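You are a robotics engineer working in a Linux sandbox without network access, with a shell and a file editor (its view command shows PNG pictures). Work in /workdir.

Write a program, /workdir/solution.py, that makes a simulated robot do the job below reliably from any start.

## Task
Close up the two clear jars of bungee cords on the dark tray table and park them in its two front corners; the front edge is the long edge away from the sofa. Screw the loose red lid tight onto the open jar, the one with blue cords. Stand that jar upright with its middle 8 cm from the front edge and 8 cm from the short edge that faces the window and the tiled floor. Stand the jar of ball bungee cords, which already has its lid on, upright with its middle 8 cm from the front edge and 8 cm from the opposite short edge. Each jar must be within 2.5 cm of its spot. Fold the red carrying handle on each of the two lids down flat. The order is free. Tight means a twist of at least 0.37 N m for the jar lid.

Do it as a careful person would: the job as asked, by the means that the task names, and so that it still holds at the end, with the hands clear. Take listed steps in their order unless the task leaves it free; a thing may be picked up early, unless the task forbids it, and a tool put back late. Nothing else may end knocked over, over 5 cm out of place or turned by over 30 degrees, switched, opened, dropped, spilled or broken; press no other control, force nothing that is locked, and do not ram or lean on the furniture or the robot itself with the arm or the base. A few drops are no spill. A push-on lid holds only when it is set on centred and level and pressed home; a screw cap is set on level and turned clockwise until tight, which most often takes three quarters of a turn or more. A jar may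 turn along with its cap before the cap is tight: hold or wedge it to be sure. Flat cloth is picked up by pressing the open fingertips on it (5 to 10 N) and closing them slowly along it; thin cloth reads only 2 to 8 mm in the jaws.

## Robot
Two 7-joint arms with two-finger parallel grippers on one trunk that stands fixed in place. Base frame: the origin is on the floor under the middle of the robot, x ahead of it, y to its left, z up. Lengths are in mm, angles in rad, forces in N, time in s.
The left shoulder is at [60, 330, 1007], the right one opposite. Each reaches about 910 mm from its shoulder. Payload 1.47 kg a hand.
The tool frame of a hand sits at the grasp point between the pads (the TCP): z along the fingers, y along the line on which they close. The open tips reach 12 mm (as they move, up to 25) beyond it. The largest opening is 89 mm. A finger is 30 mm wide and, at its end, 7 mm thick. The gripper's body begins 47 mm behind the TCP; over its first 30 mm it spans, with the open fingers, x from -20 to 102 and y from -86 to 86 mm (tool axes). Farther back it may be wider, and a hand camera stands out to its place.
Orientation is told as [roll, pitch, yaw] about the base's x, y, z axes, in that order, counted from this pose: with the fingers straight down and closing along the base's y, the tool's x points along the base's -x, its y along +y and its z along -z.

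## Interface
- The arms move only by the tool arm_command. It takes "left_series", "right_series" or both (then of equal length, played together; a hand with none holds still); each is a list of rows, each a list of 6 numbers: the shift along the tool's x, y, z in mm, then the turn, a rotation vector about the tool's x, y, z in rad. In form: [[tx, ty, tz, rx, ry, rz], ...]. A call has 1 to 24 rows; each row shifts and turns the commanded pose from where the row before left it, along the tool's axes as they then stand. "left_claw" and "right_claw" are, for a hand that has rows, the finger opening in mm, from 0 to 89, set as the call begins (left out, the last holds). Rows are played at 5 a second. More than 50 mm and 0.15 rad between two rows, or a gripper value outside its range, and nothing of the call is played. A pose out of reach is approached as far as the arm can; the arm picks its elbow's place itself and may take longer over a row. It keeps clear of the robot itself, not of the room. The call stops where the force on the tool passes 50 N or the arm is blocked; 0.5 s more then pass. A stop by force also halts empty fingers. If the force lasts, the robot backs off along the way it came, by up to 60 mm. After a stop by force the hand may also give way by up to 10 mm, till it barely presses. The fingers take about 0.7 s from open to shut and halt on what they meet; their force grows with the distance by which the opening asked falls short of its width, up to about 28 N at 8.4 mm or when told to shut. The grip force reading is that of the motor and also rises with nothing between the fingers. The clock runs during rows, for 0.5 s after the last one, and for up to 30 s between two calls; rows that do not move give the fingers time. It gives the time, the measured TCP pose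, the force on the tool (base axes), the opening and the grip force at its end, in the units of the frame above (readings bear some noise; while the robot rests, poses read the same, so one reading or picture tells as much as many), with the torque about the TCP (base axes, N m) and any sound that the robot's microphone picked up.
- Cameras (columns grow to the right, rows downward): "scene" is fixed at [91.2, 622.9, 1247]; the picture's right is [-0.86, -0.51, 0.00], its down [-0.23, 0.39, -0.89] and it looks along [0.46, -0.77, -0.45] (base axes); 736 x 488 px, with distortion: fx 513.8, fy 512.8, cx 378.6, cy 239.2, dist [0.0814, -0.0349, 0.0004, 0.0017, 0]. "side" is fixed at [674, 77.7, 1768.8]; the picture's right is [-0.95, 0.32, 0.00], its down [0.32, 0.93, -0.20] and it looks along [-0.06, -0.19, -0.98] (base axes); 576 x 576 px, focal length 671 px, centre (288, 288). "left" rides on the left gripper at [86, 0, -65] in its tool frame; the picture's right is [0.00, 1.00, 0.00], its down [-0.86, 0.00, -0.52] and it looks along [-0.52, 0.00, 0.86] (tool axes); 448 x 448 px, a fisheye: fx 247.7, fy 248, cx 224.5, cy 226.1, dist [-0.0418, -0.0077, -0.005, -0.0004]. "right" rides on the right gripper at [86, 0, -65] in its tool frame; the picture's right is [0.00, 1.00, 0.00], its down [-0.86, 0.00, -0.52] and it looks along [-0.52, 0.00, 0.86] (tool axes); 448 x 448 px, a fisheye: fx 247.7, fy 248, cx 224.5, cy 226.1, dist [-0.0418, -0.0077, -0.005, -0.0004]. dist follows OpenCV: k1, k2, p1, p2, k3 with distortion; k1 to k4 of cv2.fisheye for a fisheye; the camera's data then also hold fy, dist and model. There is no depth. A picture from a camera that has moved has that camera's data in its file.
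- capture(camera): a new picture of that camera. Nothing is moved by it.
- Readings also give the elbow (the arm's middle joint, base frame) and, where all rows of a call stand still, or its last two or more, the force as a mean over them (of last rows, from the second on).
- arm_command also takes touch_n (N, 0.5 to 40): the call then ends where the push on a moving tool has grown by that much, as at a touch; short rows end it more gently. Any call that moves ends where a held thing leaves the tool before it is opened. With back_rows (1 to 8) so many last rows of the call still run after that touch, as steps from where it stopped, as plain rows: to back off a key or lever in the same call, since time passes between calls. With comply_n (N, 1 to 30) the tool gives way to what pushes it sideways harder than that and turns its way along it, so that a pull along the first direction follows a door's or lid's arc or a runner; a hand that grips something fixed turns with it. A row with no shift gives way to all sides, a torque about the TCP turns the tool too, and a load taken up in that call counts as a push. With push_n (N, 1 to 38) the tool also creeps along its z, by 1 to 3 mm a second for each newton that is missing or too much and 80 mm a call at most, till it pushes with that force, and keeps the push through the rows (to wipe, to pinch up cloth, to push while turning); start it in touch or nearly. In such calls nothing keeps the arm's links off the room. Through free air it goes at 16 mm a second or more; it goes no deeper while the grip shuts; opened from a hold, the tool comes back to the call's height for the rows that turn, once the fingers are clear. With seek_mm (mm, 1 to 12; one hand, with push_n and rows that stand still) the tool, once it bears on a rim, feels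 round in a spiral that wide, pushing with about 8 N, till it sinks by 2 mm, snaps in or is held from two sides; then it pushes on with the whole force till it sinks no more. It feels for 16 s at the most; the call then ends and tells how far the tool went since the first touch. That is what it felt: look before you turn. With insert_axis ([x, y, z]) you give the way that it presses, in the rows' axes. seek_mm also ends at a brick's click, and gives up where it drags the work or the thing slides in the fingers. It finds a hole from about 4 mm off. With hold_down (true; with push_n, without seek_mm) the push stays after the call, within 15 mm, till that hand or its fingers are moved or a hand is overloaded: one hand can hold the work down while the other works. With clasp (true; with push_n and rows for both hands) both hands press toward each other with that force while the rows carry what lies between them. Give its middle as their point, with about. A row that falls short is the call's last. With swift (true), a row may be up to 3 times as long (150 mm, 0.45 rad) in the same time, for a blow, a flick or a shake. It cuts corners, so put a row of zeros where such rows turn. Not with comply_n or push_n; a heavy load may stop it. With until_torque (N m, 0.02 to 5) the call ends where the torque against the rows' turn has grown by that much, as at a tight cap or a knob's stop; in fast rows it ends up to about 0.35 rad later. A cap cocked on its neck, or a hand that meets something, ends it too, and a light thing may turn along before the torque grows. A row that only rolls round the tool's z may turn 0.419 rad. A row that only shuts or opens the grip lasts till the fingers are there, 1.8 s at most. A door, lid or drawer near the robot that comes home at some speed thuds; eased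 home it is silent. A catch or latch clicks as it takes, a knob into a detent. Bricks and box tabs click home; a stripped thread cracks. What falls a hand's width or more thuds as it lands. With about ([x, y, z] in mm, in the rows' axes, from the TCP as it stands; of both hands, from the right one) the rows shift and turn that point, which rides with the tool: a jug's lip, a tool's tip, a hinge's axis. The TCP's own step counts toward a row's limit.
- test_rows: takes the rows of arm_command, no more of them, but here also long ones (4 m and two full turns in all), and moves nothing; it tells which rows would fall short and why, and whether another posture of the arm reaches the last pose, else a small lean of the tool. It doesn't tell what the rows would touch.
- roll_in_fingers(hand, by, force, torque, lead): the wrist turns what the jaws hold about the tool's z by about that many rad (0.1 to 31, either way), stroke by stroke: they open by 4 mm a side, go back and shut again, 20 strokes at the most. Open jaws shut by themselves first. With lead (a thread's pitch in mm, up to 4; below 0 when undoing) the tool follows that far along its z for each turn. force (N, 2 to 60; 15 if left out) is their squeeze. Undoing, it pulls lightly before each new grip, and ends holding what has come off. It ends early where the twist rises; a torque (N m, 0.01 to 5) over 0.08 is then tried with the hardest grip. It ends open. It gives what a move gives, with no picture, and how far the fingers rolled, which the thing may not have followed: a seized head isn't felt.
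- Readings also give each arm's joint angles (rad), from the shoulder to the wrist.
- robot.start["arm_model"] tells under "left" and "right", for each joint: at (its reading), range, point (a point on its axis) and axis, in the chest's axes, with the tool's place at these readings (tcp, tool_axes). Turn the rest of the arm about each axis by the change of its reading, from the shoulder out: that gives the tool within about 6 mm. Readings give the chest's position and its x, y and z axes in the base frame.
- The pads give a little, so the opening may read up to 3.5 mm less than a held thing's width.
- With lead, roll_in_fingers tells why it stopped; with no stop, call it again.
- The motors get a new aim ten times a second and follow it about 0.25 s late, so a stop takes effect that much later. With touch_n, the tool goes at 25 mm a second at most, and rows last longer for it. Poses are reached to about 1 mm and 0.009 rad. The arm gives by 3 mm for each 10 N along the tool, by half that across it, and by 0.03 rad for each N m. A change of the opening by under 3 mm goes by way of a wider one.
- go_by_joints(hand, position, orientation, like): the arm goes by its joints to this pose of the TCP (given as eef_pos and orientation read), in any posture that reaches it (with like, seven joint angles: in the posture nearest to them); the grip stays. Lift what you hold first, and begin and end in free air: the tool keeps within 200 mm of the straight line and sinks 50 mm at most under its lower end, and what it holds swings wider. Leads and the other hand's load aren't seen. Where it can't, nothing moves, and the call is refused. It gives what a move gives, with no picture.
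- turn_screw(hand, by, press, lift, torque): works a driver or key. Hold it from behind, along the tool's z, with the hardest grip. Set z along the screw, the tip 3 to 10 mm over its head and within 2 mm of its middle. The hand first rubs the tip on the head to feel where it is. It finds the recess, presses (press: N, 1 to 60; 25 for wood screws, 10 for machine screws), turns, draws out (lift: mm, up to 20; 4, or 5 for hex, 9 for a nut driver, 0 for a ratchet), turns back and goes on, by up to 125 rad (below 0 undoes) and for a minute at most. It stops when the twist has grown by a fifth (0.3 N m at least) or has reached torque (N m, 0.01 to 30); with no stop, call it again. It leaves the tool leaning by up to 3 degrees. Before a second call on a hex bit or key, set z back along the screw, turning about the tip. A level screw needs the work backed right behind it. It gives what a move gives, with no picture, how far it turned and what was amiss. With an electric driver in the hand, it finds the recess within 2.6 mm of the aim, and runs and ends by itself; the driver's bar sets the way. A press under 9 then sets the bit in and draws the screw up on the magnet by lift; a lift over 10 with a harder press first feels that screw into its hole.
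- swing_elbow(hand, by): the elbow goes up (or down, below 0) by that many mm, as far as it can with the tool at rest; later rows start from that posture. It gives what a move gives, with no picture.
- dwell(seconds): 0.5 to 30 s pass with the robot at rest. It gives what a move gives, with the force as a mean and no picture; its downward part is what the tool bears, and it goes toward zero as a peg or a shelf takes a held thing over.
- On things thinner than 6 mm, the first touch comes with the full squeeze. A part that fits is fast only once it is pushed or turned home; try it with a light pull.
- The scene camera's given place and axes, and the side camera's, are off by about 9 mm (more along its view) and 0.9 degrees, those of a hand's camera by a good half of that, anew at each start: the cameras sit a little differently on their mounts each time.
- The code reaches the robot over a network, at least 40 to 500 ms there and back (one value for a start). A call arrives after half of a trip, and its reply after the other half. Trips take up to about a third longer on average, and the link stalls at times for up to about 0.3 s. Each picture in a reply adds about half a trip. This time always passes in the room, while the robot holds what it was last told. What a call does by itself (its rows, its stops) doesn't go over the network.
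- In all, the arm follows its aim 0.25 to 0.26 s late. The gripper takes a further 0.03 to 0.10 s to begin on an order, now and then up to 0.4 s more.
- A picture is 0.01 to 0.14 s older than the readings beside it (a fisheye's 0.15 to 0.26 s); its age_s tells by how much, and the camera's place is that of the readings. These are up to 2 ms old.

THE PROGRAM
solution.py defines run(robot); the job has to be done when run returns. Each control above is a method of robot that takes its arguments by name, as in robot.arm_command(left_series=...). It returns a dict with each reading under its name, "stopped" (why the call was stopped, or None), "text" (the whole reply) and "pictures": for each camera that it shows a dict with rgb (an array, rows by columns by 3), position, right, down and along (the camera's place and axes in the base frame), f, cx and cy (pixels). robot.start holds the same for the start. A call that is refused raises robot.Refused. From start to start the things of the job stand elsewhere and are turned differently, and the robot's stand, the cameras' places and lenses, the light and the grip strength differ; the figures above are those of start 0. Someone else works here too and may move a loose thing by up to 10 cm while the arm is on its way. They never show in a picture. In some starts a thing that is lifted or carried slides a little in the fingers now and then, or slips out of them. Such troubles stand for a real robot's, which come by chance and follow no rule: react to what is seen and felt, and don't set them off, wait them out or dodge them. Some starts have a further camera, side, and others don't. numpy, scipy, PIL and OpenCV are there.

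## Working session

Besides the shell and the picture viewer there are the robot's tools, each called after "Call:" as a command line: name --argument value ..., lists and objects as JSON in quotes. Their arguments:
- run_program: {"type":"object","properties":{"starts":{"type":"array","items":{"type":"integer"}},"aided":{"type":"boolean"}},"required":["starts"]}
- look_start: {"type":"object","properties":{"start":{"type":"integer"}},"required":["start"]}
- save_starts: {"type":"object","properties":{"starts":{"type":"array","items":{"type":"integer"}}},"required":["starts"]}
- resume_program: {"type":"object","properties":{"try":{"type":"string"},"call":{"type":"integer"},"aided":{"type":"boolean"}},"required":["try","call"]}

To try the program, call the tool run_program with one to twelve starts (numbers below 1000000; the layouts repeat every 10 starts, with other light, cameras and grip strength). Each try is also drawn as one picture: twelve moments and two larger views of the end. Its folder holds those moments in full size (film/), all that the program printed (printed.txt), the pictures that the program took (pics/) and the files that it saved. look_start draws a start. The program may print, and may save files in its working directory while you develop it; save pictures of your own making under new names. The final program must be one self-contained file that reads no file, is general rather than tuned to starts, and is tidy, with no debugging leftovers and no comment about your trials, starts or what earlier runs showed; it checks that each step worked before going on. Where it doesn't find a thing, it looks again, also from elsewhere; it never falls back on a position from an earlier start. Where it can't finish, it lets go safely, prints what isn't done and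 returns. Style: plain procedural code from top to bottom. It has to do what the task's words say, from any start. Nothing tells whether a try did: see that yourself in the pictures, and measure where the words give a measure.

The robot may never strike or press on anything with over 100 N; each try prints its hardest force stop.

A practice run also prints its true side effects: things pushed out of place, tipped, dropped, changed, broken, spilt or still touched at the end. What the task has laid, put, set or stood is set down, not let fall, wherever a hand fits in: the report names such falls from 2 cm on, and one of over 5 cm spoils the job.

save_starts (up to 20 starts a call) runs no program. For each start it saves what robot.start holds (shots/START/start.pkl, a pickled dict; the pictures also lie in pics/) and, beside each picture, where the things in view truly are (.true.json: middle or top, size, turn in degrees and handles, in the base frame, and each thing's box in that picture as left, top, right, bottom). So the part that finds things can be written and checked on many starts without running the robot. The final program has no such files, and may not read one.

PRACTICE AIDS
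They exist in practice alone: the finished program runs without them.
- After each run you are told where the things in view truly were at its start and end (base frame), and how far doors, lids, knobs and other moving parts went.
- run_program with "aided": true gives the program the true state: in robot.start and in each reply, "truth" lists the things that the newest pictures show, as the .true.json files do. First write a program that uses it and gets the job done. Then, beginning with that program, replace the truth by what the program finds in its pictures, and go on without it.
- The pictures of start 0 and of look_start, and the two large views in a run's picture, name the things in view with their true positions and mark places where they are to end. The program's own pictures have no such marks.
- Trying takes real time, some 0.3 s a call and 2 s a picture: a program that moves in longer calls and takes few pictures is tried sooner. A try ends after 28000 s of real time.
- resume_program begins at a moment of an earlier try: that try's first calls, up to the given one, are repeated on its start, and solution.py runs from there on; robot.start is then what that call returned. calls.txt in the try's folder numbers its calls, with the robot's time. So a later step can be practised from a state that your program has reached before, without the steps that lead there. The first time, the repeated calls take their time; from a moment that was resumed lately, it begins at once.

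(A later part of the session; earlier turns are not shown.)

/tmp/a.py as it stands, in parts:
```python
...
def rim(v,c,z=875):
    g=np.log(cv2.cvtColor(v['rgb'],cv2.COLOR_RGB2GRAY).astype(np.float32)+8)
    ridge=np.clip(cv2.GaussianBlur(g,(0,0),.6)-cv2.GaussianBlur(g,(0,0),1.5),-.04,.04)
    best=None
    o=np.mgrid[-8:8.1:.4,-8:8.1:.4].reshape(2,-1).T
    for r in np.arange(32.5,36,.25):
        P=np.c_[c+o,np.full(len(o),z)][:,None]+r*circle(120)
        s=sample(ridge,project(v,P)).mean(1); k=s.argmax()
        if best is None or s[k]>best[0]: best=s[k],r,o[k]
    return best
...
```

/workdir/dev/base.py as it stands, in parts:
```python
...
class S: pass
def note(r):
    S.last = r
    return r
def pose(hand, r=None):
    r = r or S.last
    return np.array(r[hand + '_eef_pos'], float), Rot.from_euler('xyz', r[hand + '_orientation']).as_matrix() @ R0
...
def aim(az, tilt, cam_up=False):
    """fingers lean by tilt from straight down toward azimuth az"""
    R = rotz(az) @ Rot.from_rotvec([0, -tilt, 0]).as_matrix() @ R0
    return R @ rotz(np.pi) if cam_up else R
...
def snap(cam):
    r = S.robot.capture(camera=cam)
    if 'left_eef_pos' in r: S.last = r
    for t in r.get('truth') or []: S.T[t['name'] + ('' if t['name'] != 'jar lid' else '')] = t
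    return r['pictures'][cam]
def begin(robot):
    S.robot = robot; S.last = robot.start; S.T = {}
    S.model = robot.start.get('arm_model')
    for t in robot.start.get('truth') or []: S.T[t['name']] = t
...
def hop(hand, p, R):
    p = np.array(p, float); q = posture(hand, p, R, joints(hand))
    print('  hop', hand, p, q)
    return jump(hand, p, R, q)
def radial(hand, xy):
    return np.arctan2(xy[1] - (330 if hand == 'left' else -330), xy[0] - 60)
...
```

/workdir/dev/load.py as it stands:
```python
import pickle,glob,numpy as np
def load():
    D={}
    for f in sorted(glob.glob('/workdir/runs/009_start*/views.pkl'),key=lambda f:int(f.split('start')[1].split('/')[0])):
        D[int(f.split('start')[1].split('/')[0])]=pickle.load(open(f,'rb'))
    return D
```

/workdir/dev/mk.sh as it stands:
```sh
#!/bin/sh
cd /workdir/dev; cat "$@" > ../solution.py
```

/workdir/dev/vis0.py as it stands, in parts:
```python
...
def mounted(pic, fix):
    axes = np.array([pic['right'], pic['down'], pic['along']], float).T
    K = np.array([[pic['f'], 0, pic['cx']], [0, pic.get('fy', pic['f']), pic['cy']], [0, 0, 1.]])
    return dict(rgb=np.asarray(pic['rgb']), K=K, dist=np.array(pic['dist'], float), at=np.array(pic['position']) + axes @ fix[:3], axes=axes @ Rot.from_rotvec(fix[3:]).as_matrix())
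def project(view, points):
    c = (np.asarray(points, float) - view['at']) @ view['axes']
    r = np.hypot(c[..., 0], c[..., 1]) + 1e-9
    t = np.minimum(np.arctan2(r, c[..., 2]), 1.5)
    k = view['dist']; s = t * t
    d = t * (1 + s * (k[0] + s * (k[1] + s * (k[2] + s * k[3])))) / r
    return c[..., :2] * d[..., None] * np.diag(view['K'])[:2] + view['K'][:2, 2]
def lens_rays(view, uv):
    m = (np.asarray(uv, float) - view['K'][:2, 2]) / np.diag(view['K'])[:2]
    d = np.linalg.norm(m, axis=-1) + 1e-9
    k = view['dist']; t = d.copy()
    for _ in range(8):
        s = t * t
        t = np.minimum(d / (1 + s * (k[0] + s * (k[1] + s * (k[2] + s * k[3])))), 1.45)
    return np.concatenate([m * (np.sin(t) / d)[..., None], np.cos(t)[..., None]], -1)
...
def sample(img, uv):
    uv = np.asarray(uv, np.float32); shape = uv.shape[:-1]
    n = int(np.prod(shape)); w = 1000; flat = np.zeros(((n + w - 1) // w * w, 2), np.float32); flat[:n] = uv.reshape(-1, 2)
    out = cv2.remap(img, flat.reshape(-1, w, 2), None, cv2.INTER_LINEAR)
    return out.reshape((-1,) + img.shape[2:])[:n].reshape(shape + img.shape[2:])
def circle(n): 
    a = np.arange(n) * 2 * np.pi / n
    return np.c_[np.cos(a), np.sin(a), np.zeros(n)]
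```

```bash
cd /workdir/dev; cat > /tmp/b.py <<'E'
import sys; sys.path.insert(0,'/workdir/dev')
from load import *
from vis0 import *
np.set_printoptions(precision=2,suppress=True,linewidth=170)
D=load()
def matches(pics):
    sift = cv2.SIFT_create(contrastThreshold=.015, enable_precise_upscale=True); feats=[]
    for p in pics:
        grey = cv2.cvtColor(p['rgb'], cv2.COLOR_RGB2GRAY); grey = (255 * (grey / 255) ** .7).astype(np.uint8)
        keys, desc = sift.detectAndCompute(grey, None); feats.append((np.array([k.pt for k in keys]), desc))
    pairs=[]
    for i in range(len(pics)):
        for j in range(i):
            m = np.array([(a.queryIdx, a.trainIdx) for a, b in cv2.BFMatcher().knnMatch(feats[i][1], feats[j][1], k=2) if a.distance < .75 * b.distance])
            a,b=feats[i][0][m[:,0]],feats[j][0][m[:,1]]
            ok=(np.linalg.norm(a-b,axis=1)>5)&(np.linalg.norm(a-224,axis=1)<235)&(np.linalg.norm(b-224,axis=1)<235)
            pairs.append((i,j,a[ok],b[ok]))
    return pairs
for s in (0,2,5,6,8):
  for h in ('left','right'):
    d=D[s]; V=[v for v in d['views'] if v['hand']==h]; pics=[d['start']['pictures'][h]]+[v['pic'] for v in V]
    pairs=matches(pics); n=len(pics)
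    def res(x,mode):
        vs=[]
        for k,p in enumerate(pics):
            v=mounted(p,x[:6]+(x[10+6*k:16+6*k] if mode>1 else 0))
            if mode%2: v['K'][[0,1],[0,1]]+=x[6]; v['K'][:2,2]+=x[7:9]; v['dist'][0]+=x[9]*.001
            vs.append(v)
        out=[]
        for i,j,a,b in pairs:
            a,b=lens_rays(vs[i],a)@vs[i]['axes'].T,lens_rays(vs[j],b)@vs[j]['axes'].T
            base = vs[i]['at'] - vs[j]['at']; na, nb = np.cross(base, a), np.cross(base, b)
            out.append((na * b).sum(1) / np.sqrt((na ** 2).sum(1) + (nb ** 2).sum(1)))
        return np.concatenate(out)*248
    for mode in (0,1,3):
        sp=np.r_[[4.]*3,[.008]*3,3,3,3,10, ([.7]*3+[.003]*3)*n][:(10+6*n if mode>1 else 10)]
        x=sp*0
        for sc in (2,.4): x=least_squares(lambda x:np.r_[res(x,mode),.2*x/sp],x,loss='cauchy',f_scale=sc,x_scale=sp,max_nfev=15).x
        m=np.abs(res(x,mode)); print(s,h,mode,x[:3],np.degrees(x[3:6]),x[6:10],(m<1).sum(),len(m),'%.3f'%np.median(m[m<1]))
    if s==0: print((x[10:].reshape(-1,6)*[1,1,1,1000,1000,1000]))
E
python3 /tmp/b.py
```

```text
0 left 0 [ 2.27 -0.25 -8.52] [-0.38 -0.16 -0.2 ] [0. 0. 0. 0.] 1701 2479 0.265
0 left 1 [  3.27  -0.43 -16.1 ] [-0.1  -0.18 -0.21] [ 2.86  0.25 -1.08 -5.12] 1730 2479 0.271
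0 left 3 [ 2.49  1.43 -9.02] [-0.51 -0.26 -0.26] [ 2.06 -0.23  0.66 -3.68] 1774 2479 0.154
[[-0.1   0.02 -0.04  0.56  0.07  0.26]
 [-0.18  0.6   0.25  0.4   1.34 -1.81]
 [ 0.15  0.    2.18 -2.78 -3.53 -0.08]
 [ 1.46 -0.1  -0.21  0.92 -0.19  1.8 ]
 [-0.61 -0.41 -0.54 -0.55  1.53 -1.06]
 [ 0.17 -0.2   0.25 -0.62  0.58  0.78]
 [-0.17  0.18 -0.62  0.64 -1.18 -0.5 ]]
0 right 0 [  1.32  -1.84 -15.43] [-0.07  0.48 -0.07] [0. 0. 0. 0.] 2763 3901 0.312
0 right 1 [  2.08  -2.81 -10.52] [0.05 0.89 0.06] [-0.63  1.76 -0.57 -1.  ] 2796 3901 0.315
0 right 3 [ 3.63 -4.5  -3.49] [-0.1   0.45 -0.04] [ 0.83  0.18 -0.11 -0.52] 2929 3901 0.137
[[-0.06 -0.09  1.06  1.5   1.97 -0.07]
 [-0.17 -0.2  -0.   -1.12  0.29 -0.76]
 [-0.58  0.15 -0.65  0.7   0.37 -0.6 ]
 [-1.72 -1.07 -0.8   1.73 -0.21 -0.42]
 [ 0.36  0.58  0.28 -1.53 -0.7   0.36]
 [ 0.62  0.39  2.46 -2.9   0.53  0.63]
 [ 0.91 -0.15 -0.57  0.96 -1.23  0.75]]
2 left 0 [5.16 3.87 1.72] [ 0.15  0.   -0.3 ] [0. 0. 0. 0.] 2046 2893 0.173
2 left 1 [5.28 3.43 1.39] [ 0.29  0.06 -0.29] [ 0.43  0.25 -0.66 -1.73] 2048 2893 0.169
2 left 3 [ 5.61  3.13 -2.46] [ 0.1  -0.08 -0.25] [ 2.39 -0.05 -0.04 -4.48] 2045 2893 0.149
2 right 0 [ 0.37  0.33 -3.32] [0.26 0.05 0.16] [0. 0. 0. 0.] 3035 3903 0.153
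2 right 1 [ 0.71 -0.04 -1.86] [0.31 0.1  0.2 ] [ 0.11  0.29 -0.23 -1.55] 3032 3903 0.145
2 right 3 [ 0.85  0.01 -1.48] [0.33 0.09 0.04] [ 1.08  0.08 -0.24 -0.58] 3040 3903 0.130
5 left 0 [-3.53 -3.27  6.4 ] [-0.5   0.47  0.58] [0. 0. 0. 0.] 1646 2569 0.311
5 left 1 [-3.77 -4.49 11.38] [-0.14  0.37  0.64] [-1.37 -0.43 -1.63  1.11] 1650 2569 0.300
5 left 3 [-5.71 -3.86 -3.44] [-0.77  0.46  0.05] [ 3.88 -0.26  0.42 -7.69] 1894 2569 0.143
5 right 0 [-1.21  3.88 -2.45] [ 0.16  0.3  -0.43] [0. 0. 0. 0.] 2201 3072 0.236
5 right 1 [-0.79  3.34 -2.04] [ 0.22  0.61 -0.33] [ 0.8   1.28 -0.26 -3.15] 2203 3072 0.231
5 right 3 [ 0.3  4.7 -2.4] [ 0.19  0.12 -0.16] [ 0.31 -0.22  0.05  0.44] 2257 3072 0.127
6 left 0 [  4.88  -0.31 -10.38] [-0.51  0.1  -0.26] [0. 0. 0. 0.] 2732 3706 0.198
6 left 1 [ 4.64 -1.26 -9.77] [-0.37  0.07 -0.27] [ 0.35 -0.2  -0.76 -2.81] 2731 3706 0.192
6 left 3 [ 4.84 -0.54 -9.81] [-0.65 -0.07 -0.17] [ 2.34 -0.45  0.42 -4.16] 2762 3706 0.144
6 right 0 [  2.12   1.05 -23.1 ] [-0.05  0.29 -0.49] [0. 0. 0. 0.] 1595 2200 0.266
6 right 1 [  2.77   0.4  -24.7 ] [ 0.52  0.2  -0.49] [ 0.05 -0.19 -2.25 -1.14] 1597 2200 0.267
6 right 3 [  2.73   1.34 -15.78] [-0.01  0.47 -0.43] [ 1.64  0.65 -0.08 -0.79] 1615 2200 0.123
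8 left 0 [0.54 4.63 5.14] [ 0.19  0.24 -0.06] [0. 0. 0. 0.] 2455 3503 0.227
8 left 1 [0.35 4.37 5.63] [ 0.25  0.34 -0.07] [ 0.14  0.31 -0.37 -1.64] 2457 3503 0.219
8 left 3 [0.47 4.   4.13] [ 0.11  0.26 -0.08] [ 2.02  0.21  0.03 -3.32] 2468 3503 0.147
8 right 0 [ 3.79  3.18 -2.73] [-0.69  0.32  0.07] [0. 0. 0. 0.] 2510 3429 0.234
8 right 1 [4.49 2.48 2.06] [-0.49  0.33  0.15] [-0.75  0.22 -0.95 -1.42] 2521 3429 0.230
8 right 3 [4.59 1.79 2.68] [-0.71  0.24  0.03] [ 0.49 -0.2   0.02 -0.41] 2553 3429 0.141
```

```bash
cd /workdir/dev; sed -i "s/    print('  hop', hand, p, q)//" base.py; cat > e4.py <<'E'
def run(robot):
    begin(robot)
    T = S.T
    blue = np.array(T['blue-cord bungee jar']['centre']); ball = np.array(T['ball bungee jar']['centre']); lid = np.array(T['blue-cord bungee jar handle']['pivot']); tab = np.array(T['tray table']['top'])
    C = np.array([86, 0, -65.]); out = []
    rng = np.random.default_rng(int(abs(robot.start['left_eef_pos'][0] * 10)))
    def park(h):
        s = 1 if h == 'left' else -1
        hop(h, [450, s * 450, 1080], aim(s * .3, .54, True))
    def view(tag, h, cam, daz=0, tilt=.54):
        cam = np.array(cam, float); sh = np.array([60, 330 if h == 'left' else -330, cam[2]])
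        d = np.linalg.norm(cam - sh)
        if d > 850: cam = sh + (cam - sh) * 850 / d
        R = aim(radial(h, cam) + daz, tilt, True)
        try: hop(h, cam - R @ C, R)
        except Exception as e: print(tag, e); return
        a = pose(h)[0]; note(robot.dwell(seconds=.5)); print(np.round(pose(h)[0] - a, 1), end='')
        p = snap(h); out.append(dict(tag=tag, hand=h, pic=p, pose=pose(h), truth=dict(S.T)))
    park('right')
    for h in ('left', 'right'):
        s = 1 if h == 'left' else -1
        view('s0', h, [tab[0] - 170, tab[1] + s * 130, 1120], 0, 1.0)
        view('s1', h, [tab[0] - 110, tab[1] - s * 120, 1130], s * 1.2, .8)
        view('s2', h, [tab[0] - 30, tab[1] + s * 220, 1120], s * -1.2, .9)
        view('s3', h, [tab[0] + 50, tab[1] + s * 50, 1110], 0, .15)
        o = rng.normal(size=2) * 8
        view('blue', h, np.r_[blue[:2] + o, 1050])
        view('ball', h, np.r_[ball[:2], 1080])
        park(h)
    pickle.dump(dict(views=out, start=robot.start), open('views.pkl', 'wb'))
E
./mk.sh base.py e4.py
```

```text
(no output)
```

Call:
run_program --starts '[0,5,6,12,13]' --aided true

```text
start 0: the program ran to its end; ended at 58 s after 39 calls; force stops 0; side effects: none; picture: runs/010_start0/film.png
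truly, at the start (base frame, mm): blue-cord bungee jar middle [768.0, -20.0, 767.0], turned -90.0 degrees; tray table top [657.0, -50.0, 660.0], turned -90.0 degrees; blue-cord bungee jar handle middle [730.0, 100.0, 702.0], turned to 90.0 degrees (shut 0.0, open 100.0); ball bungee jar middle [798.0, -200.0, 767.0], turned -90.0 degrees; ball bungee jar handle middle [798.0, -201.0, 899.0], turned to 90.0 degrees (shut 0.0, open 100.0); jar lid middle [798.0, -200.0, 868.0], turned -90.0 degrees
truly, at the end (base frame, mm): blue-cord bungee jar middle [768.0, -20.0, 767.0], turned -90.0 degrees; tray table top [657.0, -50.0, 660.0], turned -90.0 degrees; blue-cord bungee jar handle middle [730.0, 100.0, 702.0], turned to 90.0 degrees (shut 0.0, open 100.0); ball bungee jar middle [798.0, -200.0, 767.0], turned -90.0 degrees; ball bungee jar handle middle [798.0, -201.0, 899.0], turned to 90.0 degrees (shut 0.0, open 100.0)
truly, parts that move: blue-cord bungee jar handle turns from 0 (shut) to 100 (open) degrees: 90 at the start, 90 to 90 on the way, 90 at the end; ball bungee jar handle turns from 0 (shut) to 100 (open) degrees: 90 at the start, 90 to 90 on the way, 90 at the end
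[ 0.  -0.1  0.3][-0.2 -0.1 -0.4][ 0.  -0.1 -0.3][-0.1  0.1 -0.2][ 0.   0.1 -0.3][-0.1  0.  -0.2][ 0.3  1.4 -0.2][ 0.2 -0.4  0.1][-0.1  0.   0.1][ 0.3 -0.4  0. ][-0.1  0.1  0.1][ 0.1 -0.3  0.4]

start 5: the program ran to its end; ended at 60 s after 39 calls; force stops 0; side effects: none; picture: runs/010_start5/film.png
truly, at the start (base frame, mm): blue-cord bungee jar middle [796.0, -20.0, 767.0], turned -90.0 degrees; tray table top [707.0, -50.0, 660.0], turned -90.0 degrees; blue-cord bungee jar handle middle [758.0, 100.0, 702.0], turned to 90.0 degrees (shut 0.0, open 100.0); ball bungee jar middle [826.0, -200.0, 767.0], turned -90.0 degrees; ball bungee jar handle middle [826.0, -201.0, 899.0], turned to 90.0 degrees (shut 0.0, open 100.0)
truly, at the end (base frame, mm): blue-cord bungee jar middle [796.0, -20.0, 767.0], turned -90.0 degrees; tray table top [707.0, -50.0, 660.0], turned -90.0 degrees; blue-cord bungee jar handle middle [758.0, 100.0, 702.0], turned to 90.0 degrees (shut 0.0, open 100.0); ball bungee jar middle [826.0, -200.0, 767.0], turned -90.0 degrees; ball bungee jar handle middle [826.0, -201.0, 899.0], turned to 90.0 degrees (shut 0.0, open 100.0)
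truly, parts that move: blue-cord bungee jar handle turns from 0 (shut) to 100 (open) degrees: 90 at the start, 90 to 90 on the way, 90 at the end; ball bungee jar handle turns from 0 (shut) to 100 (open) degrees: 90 at the start, 90 to 90 on the way, 90 at the end
[0.3 0.1 0.4][-0.1 -0.1 -0.5][-0.1  0.  -0.3][ 0.1  0.8 -0.5][ 0.1 -0.2  0.1][-0.1 -0.1 -0.2][ 0.2 -0.6 -0.1][-0.3 -0.1 -0.2][ 0.1 -0.1 -0.2][ 0.   0.1 -0.4][-0.1 -0.2 -0.1][ 0.  -0.4  0.1]

start 6: the program ran to its end; ended at 62 s after 39 calls; force stops 0; side effects: none; picture: runs/010_start6/film.png
truly, at the start (base frame, mm): blue-cord bungee jar middle [841.0, 80.0, 767.0], turned -90.0 degrees; tray table top [707.0, 50.0, 660.0], turned -90.0 degrees; blue-cord bungee jar handle middle [803.0, 200.0, 702.0], turned to 90.0 degrees (shut 0.0, open 100.0); ball bungee jar middle [871.0, -100.0, 767.0], turned -90.0 degrees; ball bungee jar handle middle [871.0, -101.0, 899.0], turned to 90.0 degrees (shut 0.0, open 100.0)
truly, at the end (base frame, mm): blue-cord bungee jar middle [841.0, 80.0, 767.0], turned -90.0 degrees; tray table top [707.0, 50.0, 660.0], turned -90.0 degrees; blue-cord bungee jar handle middle [803.0, 200.0, 702.0], turned to 90.0 degrees (shut 0.0, open 100.0); ball bungee jar middle [871.0, -100.0, 767.0], turned -90.0 degrees; ball bungee jar handle middle [871.0, -101.0, 899.0], turned to 90.0 degrees (shut 0.0, open 100.0)
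truly, parts that move: blue-cord bungee jar handle turns from 0 (shut) to 100 (open) degrees: 90 at the start, 90 to 90 on the way, 90 at the end; ball bungee jar handle turns from 0 (shut) to 100 (open) degrees: 90 at the start, 90 to 90 on the way, 90 at the end
[ 0.1 -0.3  0.1][ 0.   0.3 -0.3][ 0.1  0.  -0.1][ 0.1 -0.1  0.5][-0.1  0.3  0. ][0.8 0.  0. ][0.  1.1 0. ][-0.2  0.  -0.5][0.1 0.  0. ][ 0.2 -0.1 -0.5][-0.2 -0.9 -0.9][0.  0.1 0.2]

start 12: the program ran to its end; ended at 73 s after 39 calls; force stops 0; side effects: none; picture: runs/010_start12/film.png
truly, at the start (base frame, mm): blue-cord bungee jar middle [657.0, 176.0, 767.0], turned -90.0 degrees; tray table top [657.0, 50.0, 660.0], turned -90.0 degrees; blue-cord bungee jar handle middle [619.0, 296.0, 702.0], turned to 90.0 degrees (shut 0.0, open 100.0); ball bungee jar middle [687.0, -4.0, 767.0], turned -90.0 degrees; ball bungee jar handle middle [687.0, -5.0, 899.0], turned to 90.0 degrees (shut 0.0, open 100.0); jar lid middle [687.0, -4.0, 868.0], turned -90.0 degrees; strapped ball bungee bundle middle [687.0, -4.0, 754.0], turned -58.0 degrees
truly, at the end (base frame, mm): blue-cord bungee jar middle [657.0, 176.0, 767.0], turned -90.0 degrees; tray table top [657.0, 50.0, 660.0], turned -90.0 degrees; blue-cord bungee jar handle middle [619.0, 296.0, 702.0], turned to 90.0 degrees (shut 0.0, open 100.0); ball bungee jar middle [687.0, -4.0, 767.0], turned -90.0 degrees; ball bungee jar handle middle [687.0, -5.0, 899.0], turned to 90.0 degrees (shut 0.0, open 100.0)
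truly, parts that move: blue-cord bungee jar handle turns from 0 (shut) to 100 (open) degrees: 90 at the start, 90 to 90 on the way, 90 at the end; ball bungee jar handle turns from 0 (shut) to 100 (open) degrees: 90 at the start, 90 to 90 on the way, 90 at the end
[0.1 0.1 0. ][ 0.   0.2 -0.4][ 0.1 -0.2 -0.2][-0.1  0.4  0. ][ 0.4 -0.3  0. ][-0.3 -0.1 -0.3][ 0.  -0.1  0.1][ 0.2 -0.3 -0.4][ 0.   0.1 -0.1][-0.2 -0.1 -0.2][ 0.4 -0.3 -0.3][ 0.2 -0.1  0.2]

start 13: the program ran to its end; ended at 56 s after 39 calls; force stops 0; side effects: none; picture: runs/010_start13/film.png
truly, at the start (base frame, mm): blue-cord bungee jar middle [707.0, 36.0, 767.0], turned -90.0 degrees; tray table top [707.0, -50.0, 660.0], turned -90.0 degrees; blue-cord bungee jar handle middle [669.0, 156.0, 702.0], turned to 90.0 degrees (shut 0.0, open 100.0); ball bungee jar middle [737.0, -144.0, 767.0], turned -90.0 degrees; ball bungee jar handle middle [737.0, -145.0, 899.0], turned to 90.0 degrees (shut 0.0, open 100.0); jar lid middle [737.0, -144.0, 868.0], turned -90.0 degrees
truly, at the end (base frame, mm): blue-cord bungee jar middle [707.0, 36.0, 767.0], turned -90.0 degrees; tray table top [707.0, -50.0, 660.0], turned -90.0 degrees; blue-cord bungee jar handle middle [669.0, 156.0, 702.0], turned to 90.0 degrees (shut 0.0, open 100.0); ball bungee jar middle [737.0, -144.0, 767.0], turned -90.0 degrees; ball bungee jar handle middle [737.0, -145.0, 899.0], turned to 90.0 degrees (shut 0.0, open 100.0)
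truly, parts that move: blue-cord bungee jar handle turns from 0 (shut) to 100 (open) degrees: 90 at the start, 90 to 90 on the way, 90 at the end; ball bungee jar handle turns from 0 (shut) to 100 (open) degrees: 90 at the start, 90 to 90 on the way, 90 at the end
[-0.1 -1.3 -0.1][-0.1  0.2 -0.7][ 0.1 -0.2 -0.1][ 0.  -0.1  0.4][ 0.2 -0.2  0. ][-0.1  0.3  0.5][-0.1 -0.1  0.1][-0.1  0.3 -0.1][0.  0.1 0. ][-0.1 -0.2 -0.1][ 0.   0.  -0.2][-0.5  1.4 -0.1]
```

```bash
cd /workdir/dev; sed -i "s/def load():/def load(run='009'):/; s#'/workdir/runs/009_start\*/views.pkl'#'/workdir/runs/%s_start*/views.pkl'%run#" load.py; sed -i "s/D=load()/D=load('010')/; s/for s in (0,2,5,6,8)/for s in (0,5,6)/; s/mode in (0,1,3)/mode in (0,1,2)/" /tmp/b.py; python3 /tmp/b.py | grep -v '^ \?\[';  sed -i "s/D=load()/D=load('010')/; s/np.arange(32.5,36,.25)/np.arange(33,35,.25)/" /tmp/a.py; python3 /tmp/a.py
```

```text
0 left 0 [ 2.05  1.52 -4.67] [-0.31 -0.17 -0.27] [0. 0. 0. 0.] 1276 1894 0.166
0 left 1 [ 2.3   1.51 -6.6 ] [-0.22 -0.1  -0.27] [ 0.76  0.34 -0.29 -1.12] 1279 1894 0.158
0 left 2 [ 1.92  1.38 -4.16] [-0.3  -0.17 -0.31] [ 0.  0.  0. -0.] 1287 1894 0.149
0 right 0 [ 3.   -4.27 -8.27] [-0.11  0.41  0.04] [0. 0. 0. 0.] 1894 2751 0.163
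0 right 1 [  3.18  -4.18 -10.02] [0.01 0.35 0.05] [ 1.11 -0.19 -0.4  -2.62] 1892 2751 0.158
0 right 2 [ 3.08 -3.97 -6.36] [-0.1   0.4   0.05] [ 0. -0.  0. -0.] 1889 2751 0.147
5 left 0 [-5.49 -2.96  1.17] [-0.58  0.64 -0.08] [0. 0. 0. 0.] 1757 2507 0.160
5 left 1 [-5.21 -3.04 -0.63] [-0.42  0.7  -0.08] [ 0.81  0.33 -0.55 -1.54] 1758 2507 0.153
5 left 2 [-4.99 -3.11  1.06] [-0.53  0.61  0.08] [-0.  0.  0. -0.] 1764 2507 0.149
5 right 0 [-0.51  5.44 -6.28] [ 0.26  0.24 -0.29] [0. 0. 0. 0.] 1672 2375 0.168
5 right 1 [-0.2   5.52 -7.69] [ 0.46  0.2  -0.27] [ 1.08 -0.1  -0.71 -2.93] 1672 2375 0.150
5 right 2 [-0.08  5.32 -4.98] [ 0.25  0.22 -0.19] [-0.  0.  0. -0.] 1681 2375 0.134
6 left 0 [ 4.63 -1.11 -6.83] [-0.53  0.09 -0.2 ] [0. 0. 0. 0.] 1893 2717 0.171
6 left 1 [ 4.9  -1.09 -9.71] [-0.44  0.04 -0.2 ] [ 1.24 -0.09 -0.28 -2.39] 1893 2717 0.171
6 left 2 [ 4.73 -0.85 -6.23] [-0.52  0.07 -0.15] [-0.  0.  0.  0.] 1897 2717 0.150
6 right 0 [  3.19   1.74 -15.78] [-0.02  0.25 -0.3 ] [0. 0. 0. 0.] 1440 2117 0.143
6 right 1 [  3.38   1.88 -17.09] [ 0.17  0.27 -0.29] [ 0.84  0.09 -0.65 -2.35] 1444 2117 0.141
6 right 2 [  3.32   2.08 -13.84] [-0.    0.22 -0.28] [-0.  0.  0. -0.] 1444 2117 0.117
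0 l [ 2.15  1.21 -5.08] [-0.33 -0.17 -0.27] 642 0.27 1.2s | [-0.09  0.36  0.35] | rim [ 5.6 -2. ] [-0.8  0.4] [-0.4  0.4] 33.25 0.009
0 r [ 2.77 -4.18 -8.25] [-0.11  0.42  0.04] 965 0.25 1.5s | [ 0.19 -0.05  0.01] | rim [-3.2 -2.4] [ 3.6 -2. ] [ 3.6 -2.4] 34.75 0.008
5 l [-5.42 -3.19  1.68] [-0.58  0.63 -0.07] 797 0.28 2.0s | [-0.02  0.25 -0.56] | rim [-4.  -0.8] [-1.2  1.6] [-1.2  1.6] 33.0 0.010
5 r [-0.7   5.24 -6.21] [ 0.26  0.25 -0.29] 779 0.26 1.8s | [ 0.16  0.22 -0.06] | rim [2.8 4.8] [1.2 6.4] [-0.4  2.4] 34.75 0.008
6 l [ 4.79 -1.3  -6.64] [-0.55  0.07 -0.17] 985 0.26 1.9s | [-0.14  0.25 -0.26] | rim [ 0.8 -1.6] [-1.2 -6. ] [-1.2 -6. ] 34.75 0.010
6 r [  3.03   1.84 -15.23] [-0.01  0.27 -0.32] 758 0.20 1.1s | [ 0.17 -0.05 -0.54] | rim [-7.2 -5.6] [-8.  8.] [-8.  8.] 33.25 0.010
12 l [-0.61  3.84 10.22] [ 0.26  0.42 -0.52] 812 0.35 1.5s | [ 0.22  0.61 -0.96] | rim [ 5.6 -1.6] [ 2.  -0.8] [ 1.2 -1.2] 33.0 0.008
12 r [-7.69  4.22 -4.35] [-0.25 -0.32 -0.47] 656 0.30 1.5s | [0.2  0.04 1.71] | rim [0.4 7.6] [ 0.8 -0.4] [ 0.4 -0.4] 33.0 0.013
13 l [2.2  2.23 6.83] [-0.13  0.31 -0.25] 695 0.38 1.8s | [-0.14 -0.13 -0.22] | rim [2.4 2. ] [-2.   0.4] [-2.   0.4] 33.0 0.008
13 r [ 0.85  3.78 -5.05] [-0.03 -0.34 -0.28] 888 0.26 2.0s | [-0.   -0.18 -0.26] | rim [3.2 4.8] [ 0. -2.] [ 0. -2.] 33.0 0.012
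```

```bash
cd /workdir/dev; cat > /tmp/c.py <<'E'
import sys; sys.path.insert(0,'/workdir/dev')
from load import *
from vis0 import *
D=load('010'); F=pickle.load(open('fix.pkl','rb')); ims=[]
for s,d in D.items():
    for v in d['views']:
        if v['tag']=='blue':
            V=mounted(v['pic'],F[s,v['hand']][1]); c=np.array(v['truth']['blue-cord bungee jar']['centre'][:2])
            g=np.mgrid[-48:48:.25,-48:48:.25].transpose(1,2,0)
            im=sample(V['rgb'],project(V,np.dstack([g+c,np.full(g.shape[:2],875.)])))
            im=(np.clip(im/150,0,1)**.7*255).astype('uint8')
            for p in circle(12): cv2.circle(im,(int(192+p[0]*34*4),int(192+p[1]*34*4)),2,(0,255,0),-1)
            cv2.putText(im,'%d %s %s'%(s,v['hand'],np.round(V['at'][:2]-c)),(5,15),0,.5,(255,255,0))
            ims.append(im)
cv2.imwrite('/workdir/view/a.png',np.vstack([np.hstack(ims[:5]),np.hstack(ims[5:])])[...,::-1])
E
python3 /tmp/c.py
```

```text
(no output)
```

View /workdir/view/a.png

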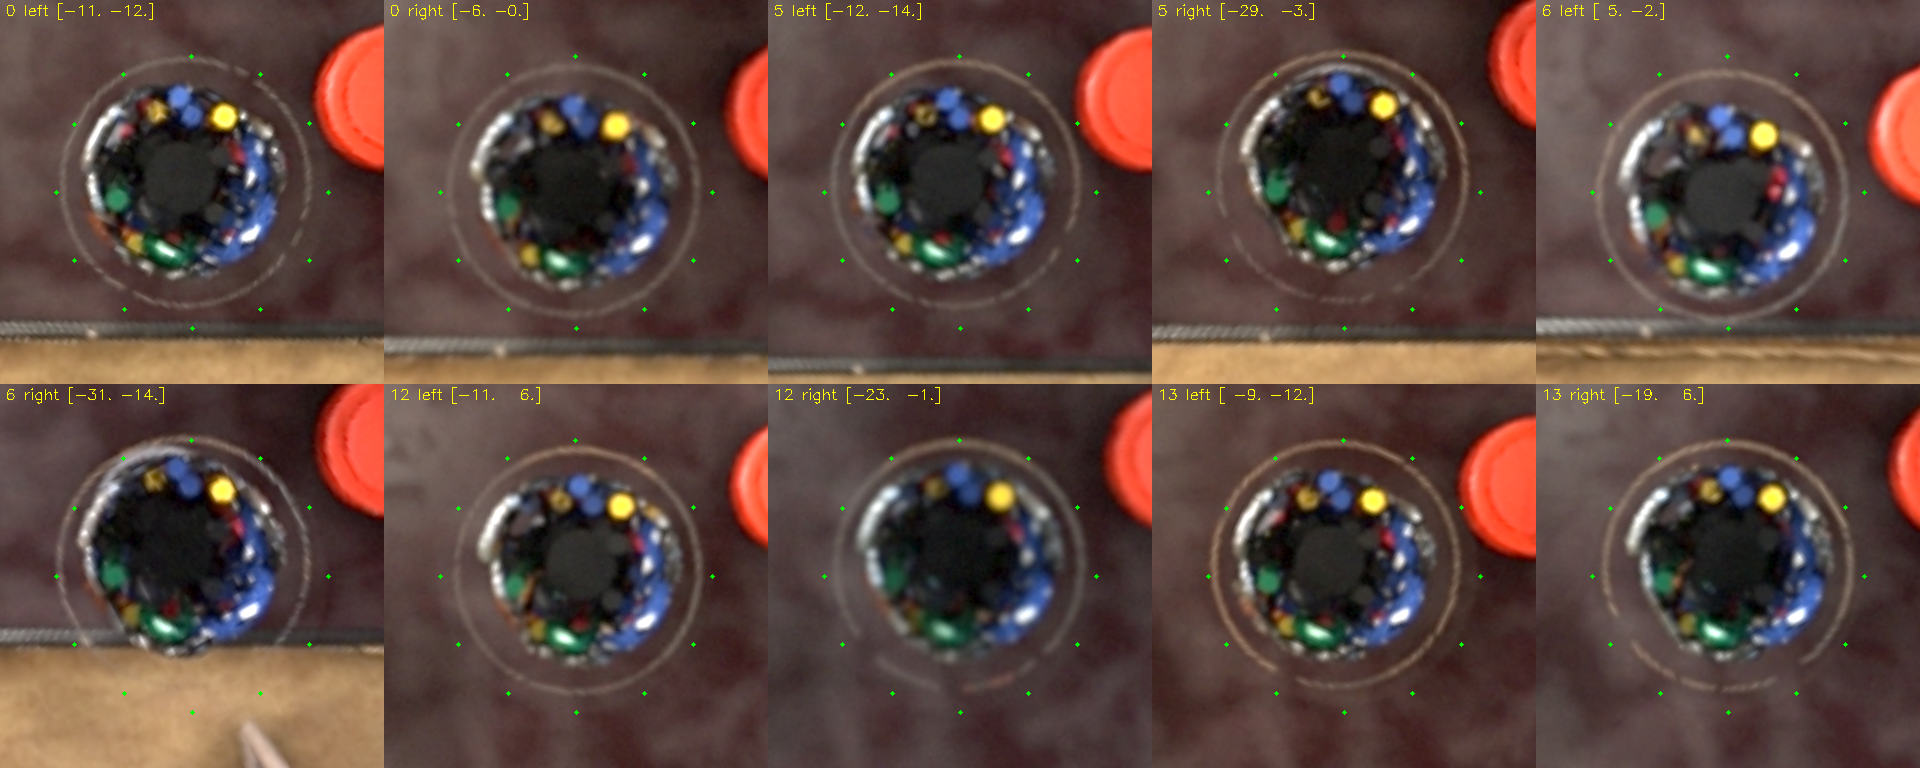

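```bash
cd /workdir/dev; cat > /tmp/c.py <<'E'
import sys; sys.path.insert(0,'/workdir/dev')
from load import *
from vis0 import *
D=load('010'); F=pickle.load(open('fix.pkl','rb')); ims=[]
for s,h in ((0,'left'),(6,'right')):
    d=D[s]
    for v in [dict(pic=d['start']['pictures'][h],hand=h,tag='start',truth=d['views'][0]['truth'])]+d['views']:
        if v['hand']==h and v['tag']!='ball':
            V=mounted(v['pic'],F[s,v['hand']][1]); c=np.array(v['truth']['tray table']['top'][:2])
            g=np.mgrid[-260:260:1.25,-350:350:1.25].transpose(1,2,0)
            im=sample(V['rgb'],project(V,np.dstack([g+c,np.full(g.shape[:2],660.)])))
            im=(np.clip(im/200,0,1)**.7*255).astype('uint8')
            for x in (-210,210):
                for y in (-300,300): cv2.drawMarker(im,(int((y+350)/1.25),int((x+260)/1.25)),(0,255,0),0,150,1)
            cv2.putText(im,'%d %s %s'%(s,v['tag'],np.round(V['at'][:2]-c)),(5,15),0,.5,(255,255,0))
            ims.append(im)
cv2.imwrite('/workdir/view/a.png',np.vstack([np.hstack(ims[i:i+3]) for i in (0,3,6,9)])[...,::-1])
E
python3 /tmp/c.py
```

```text
(no output)
```

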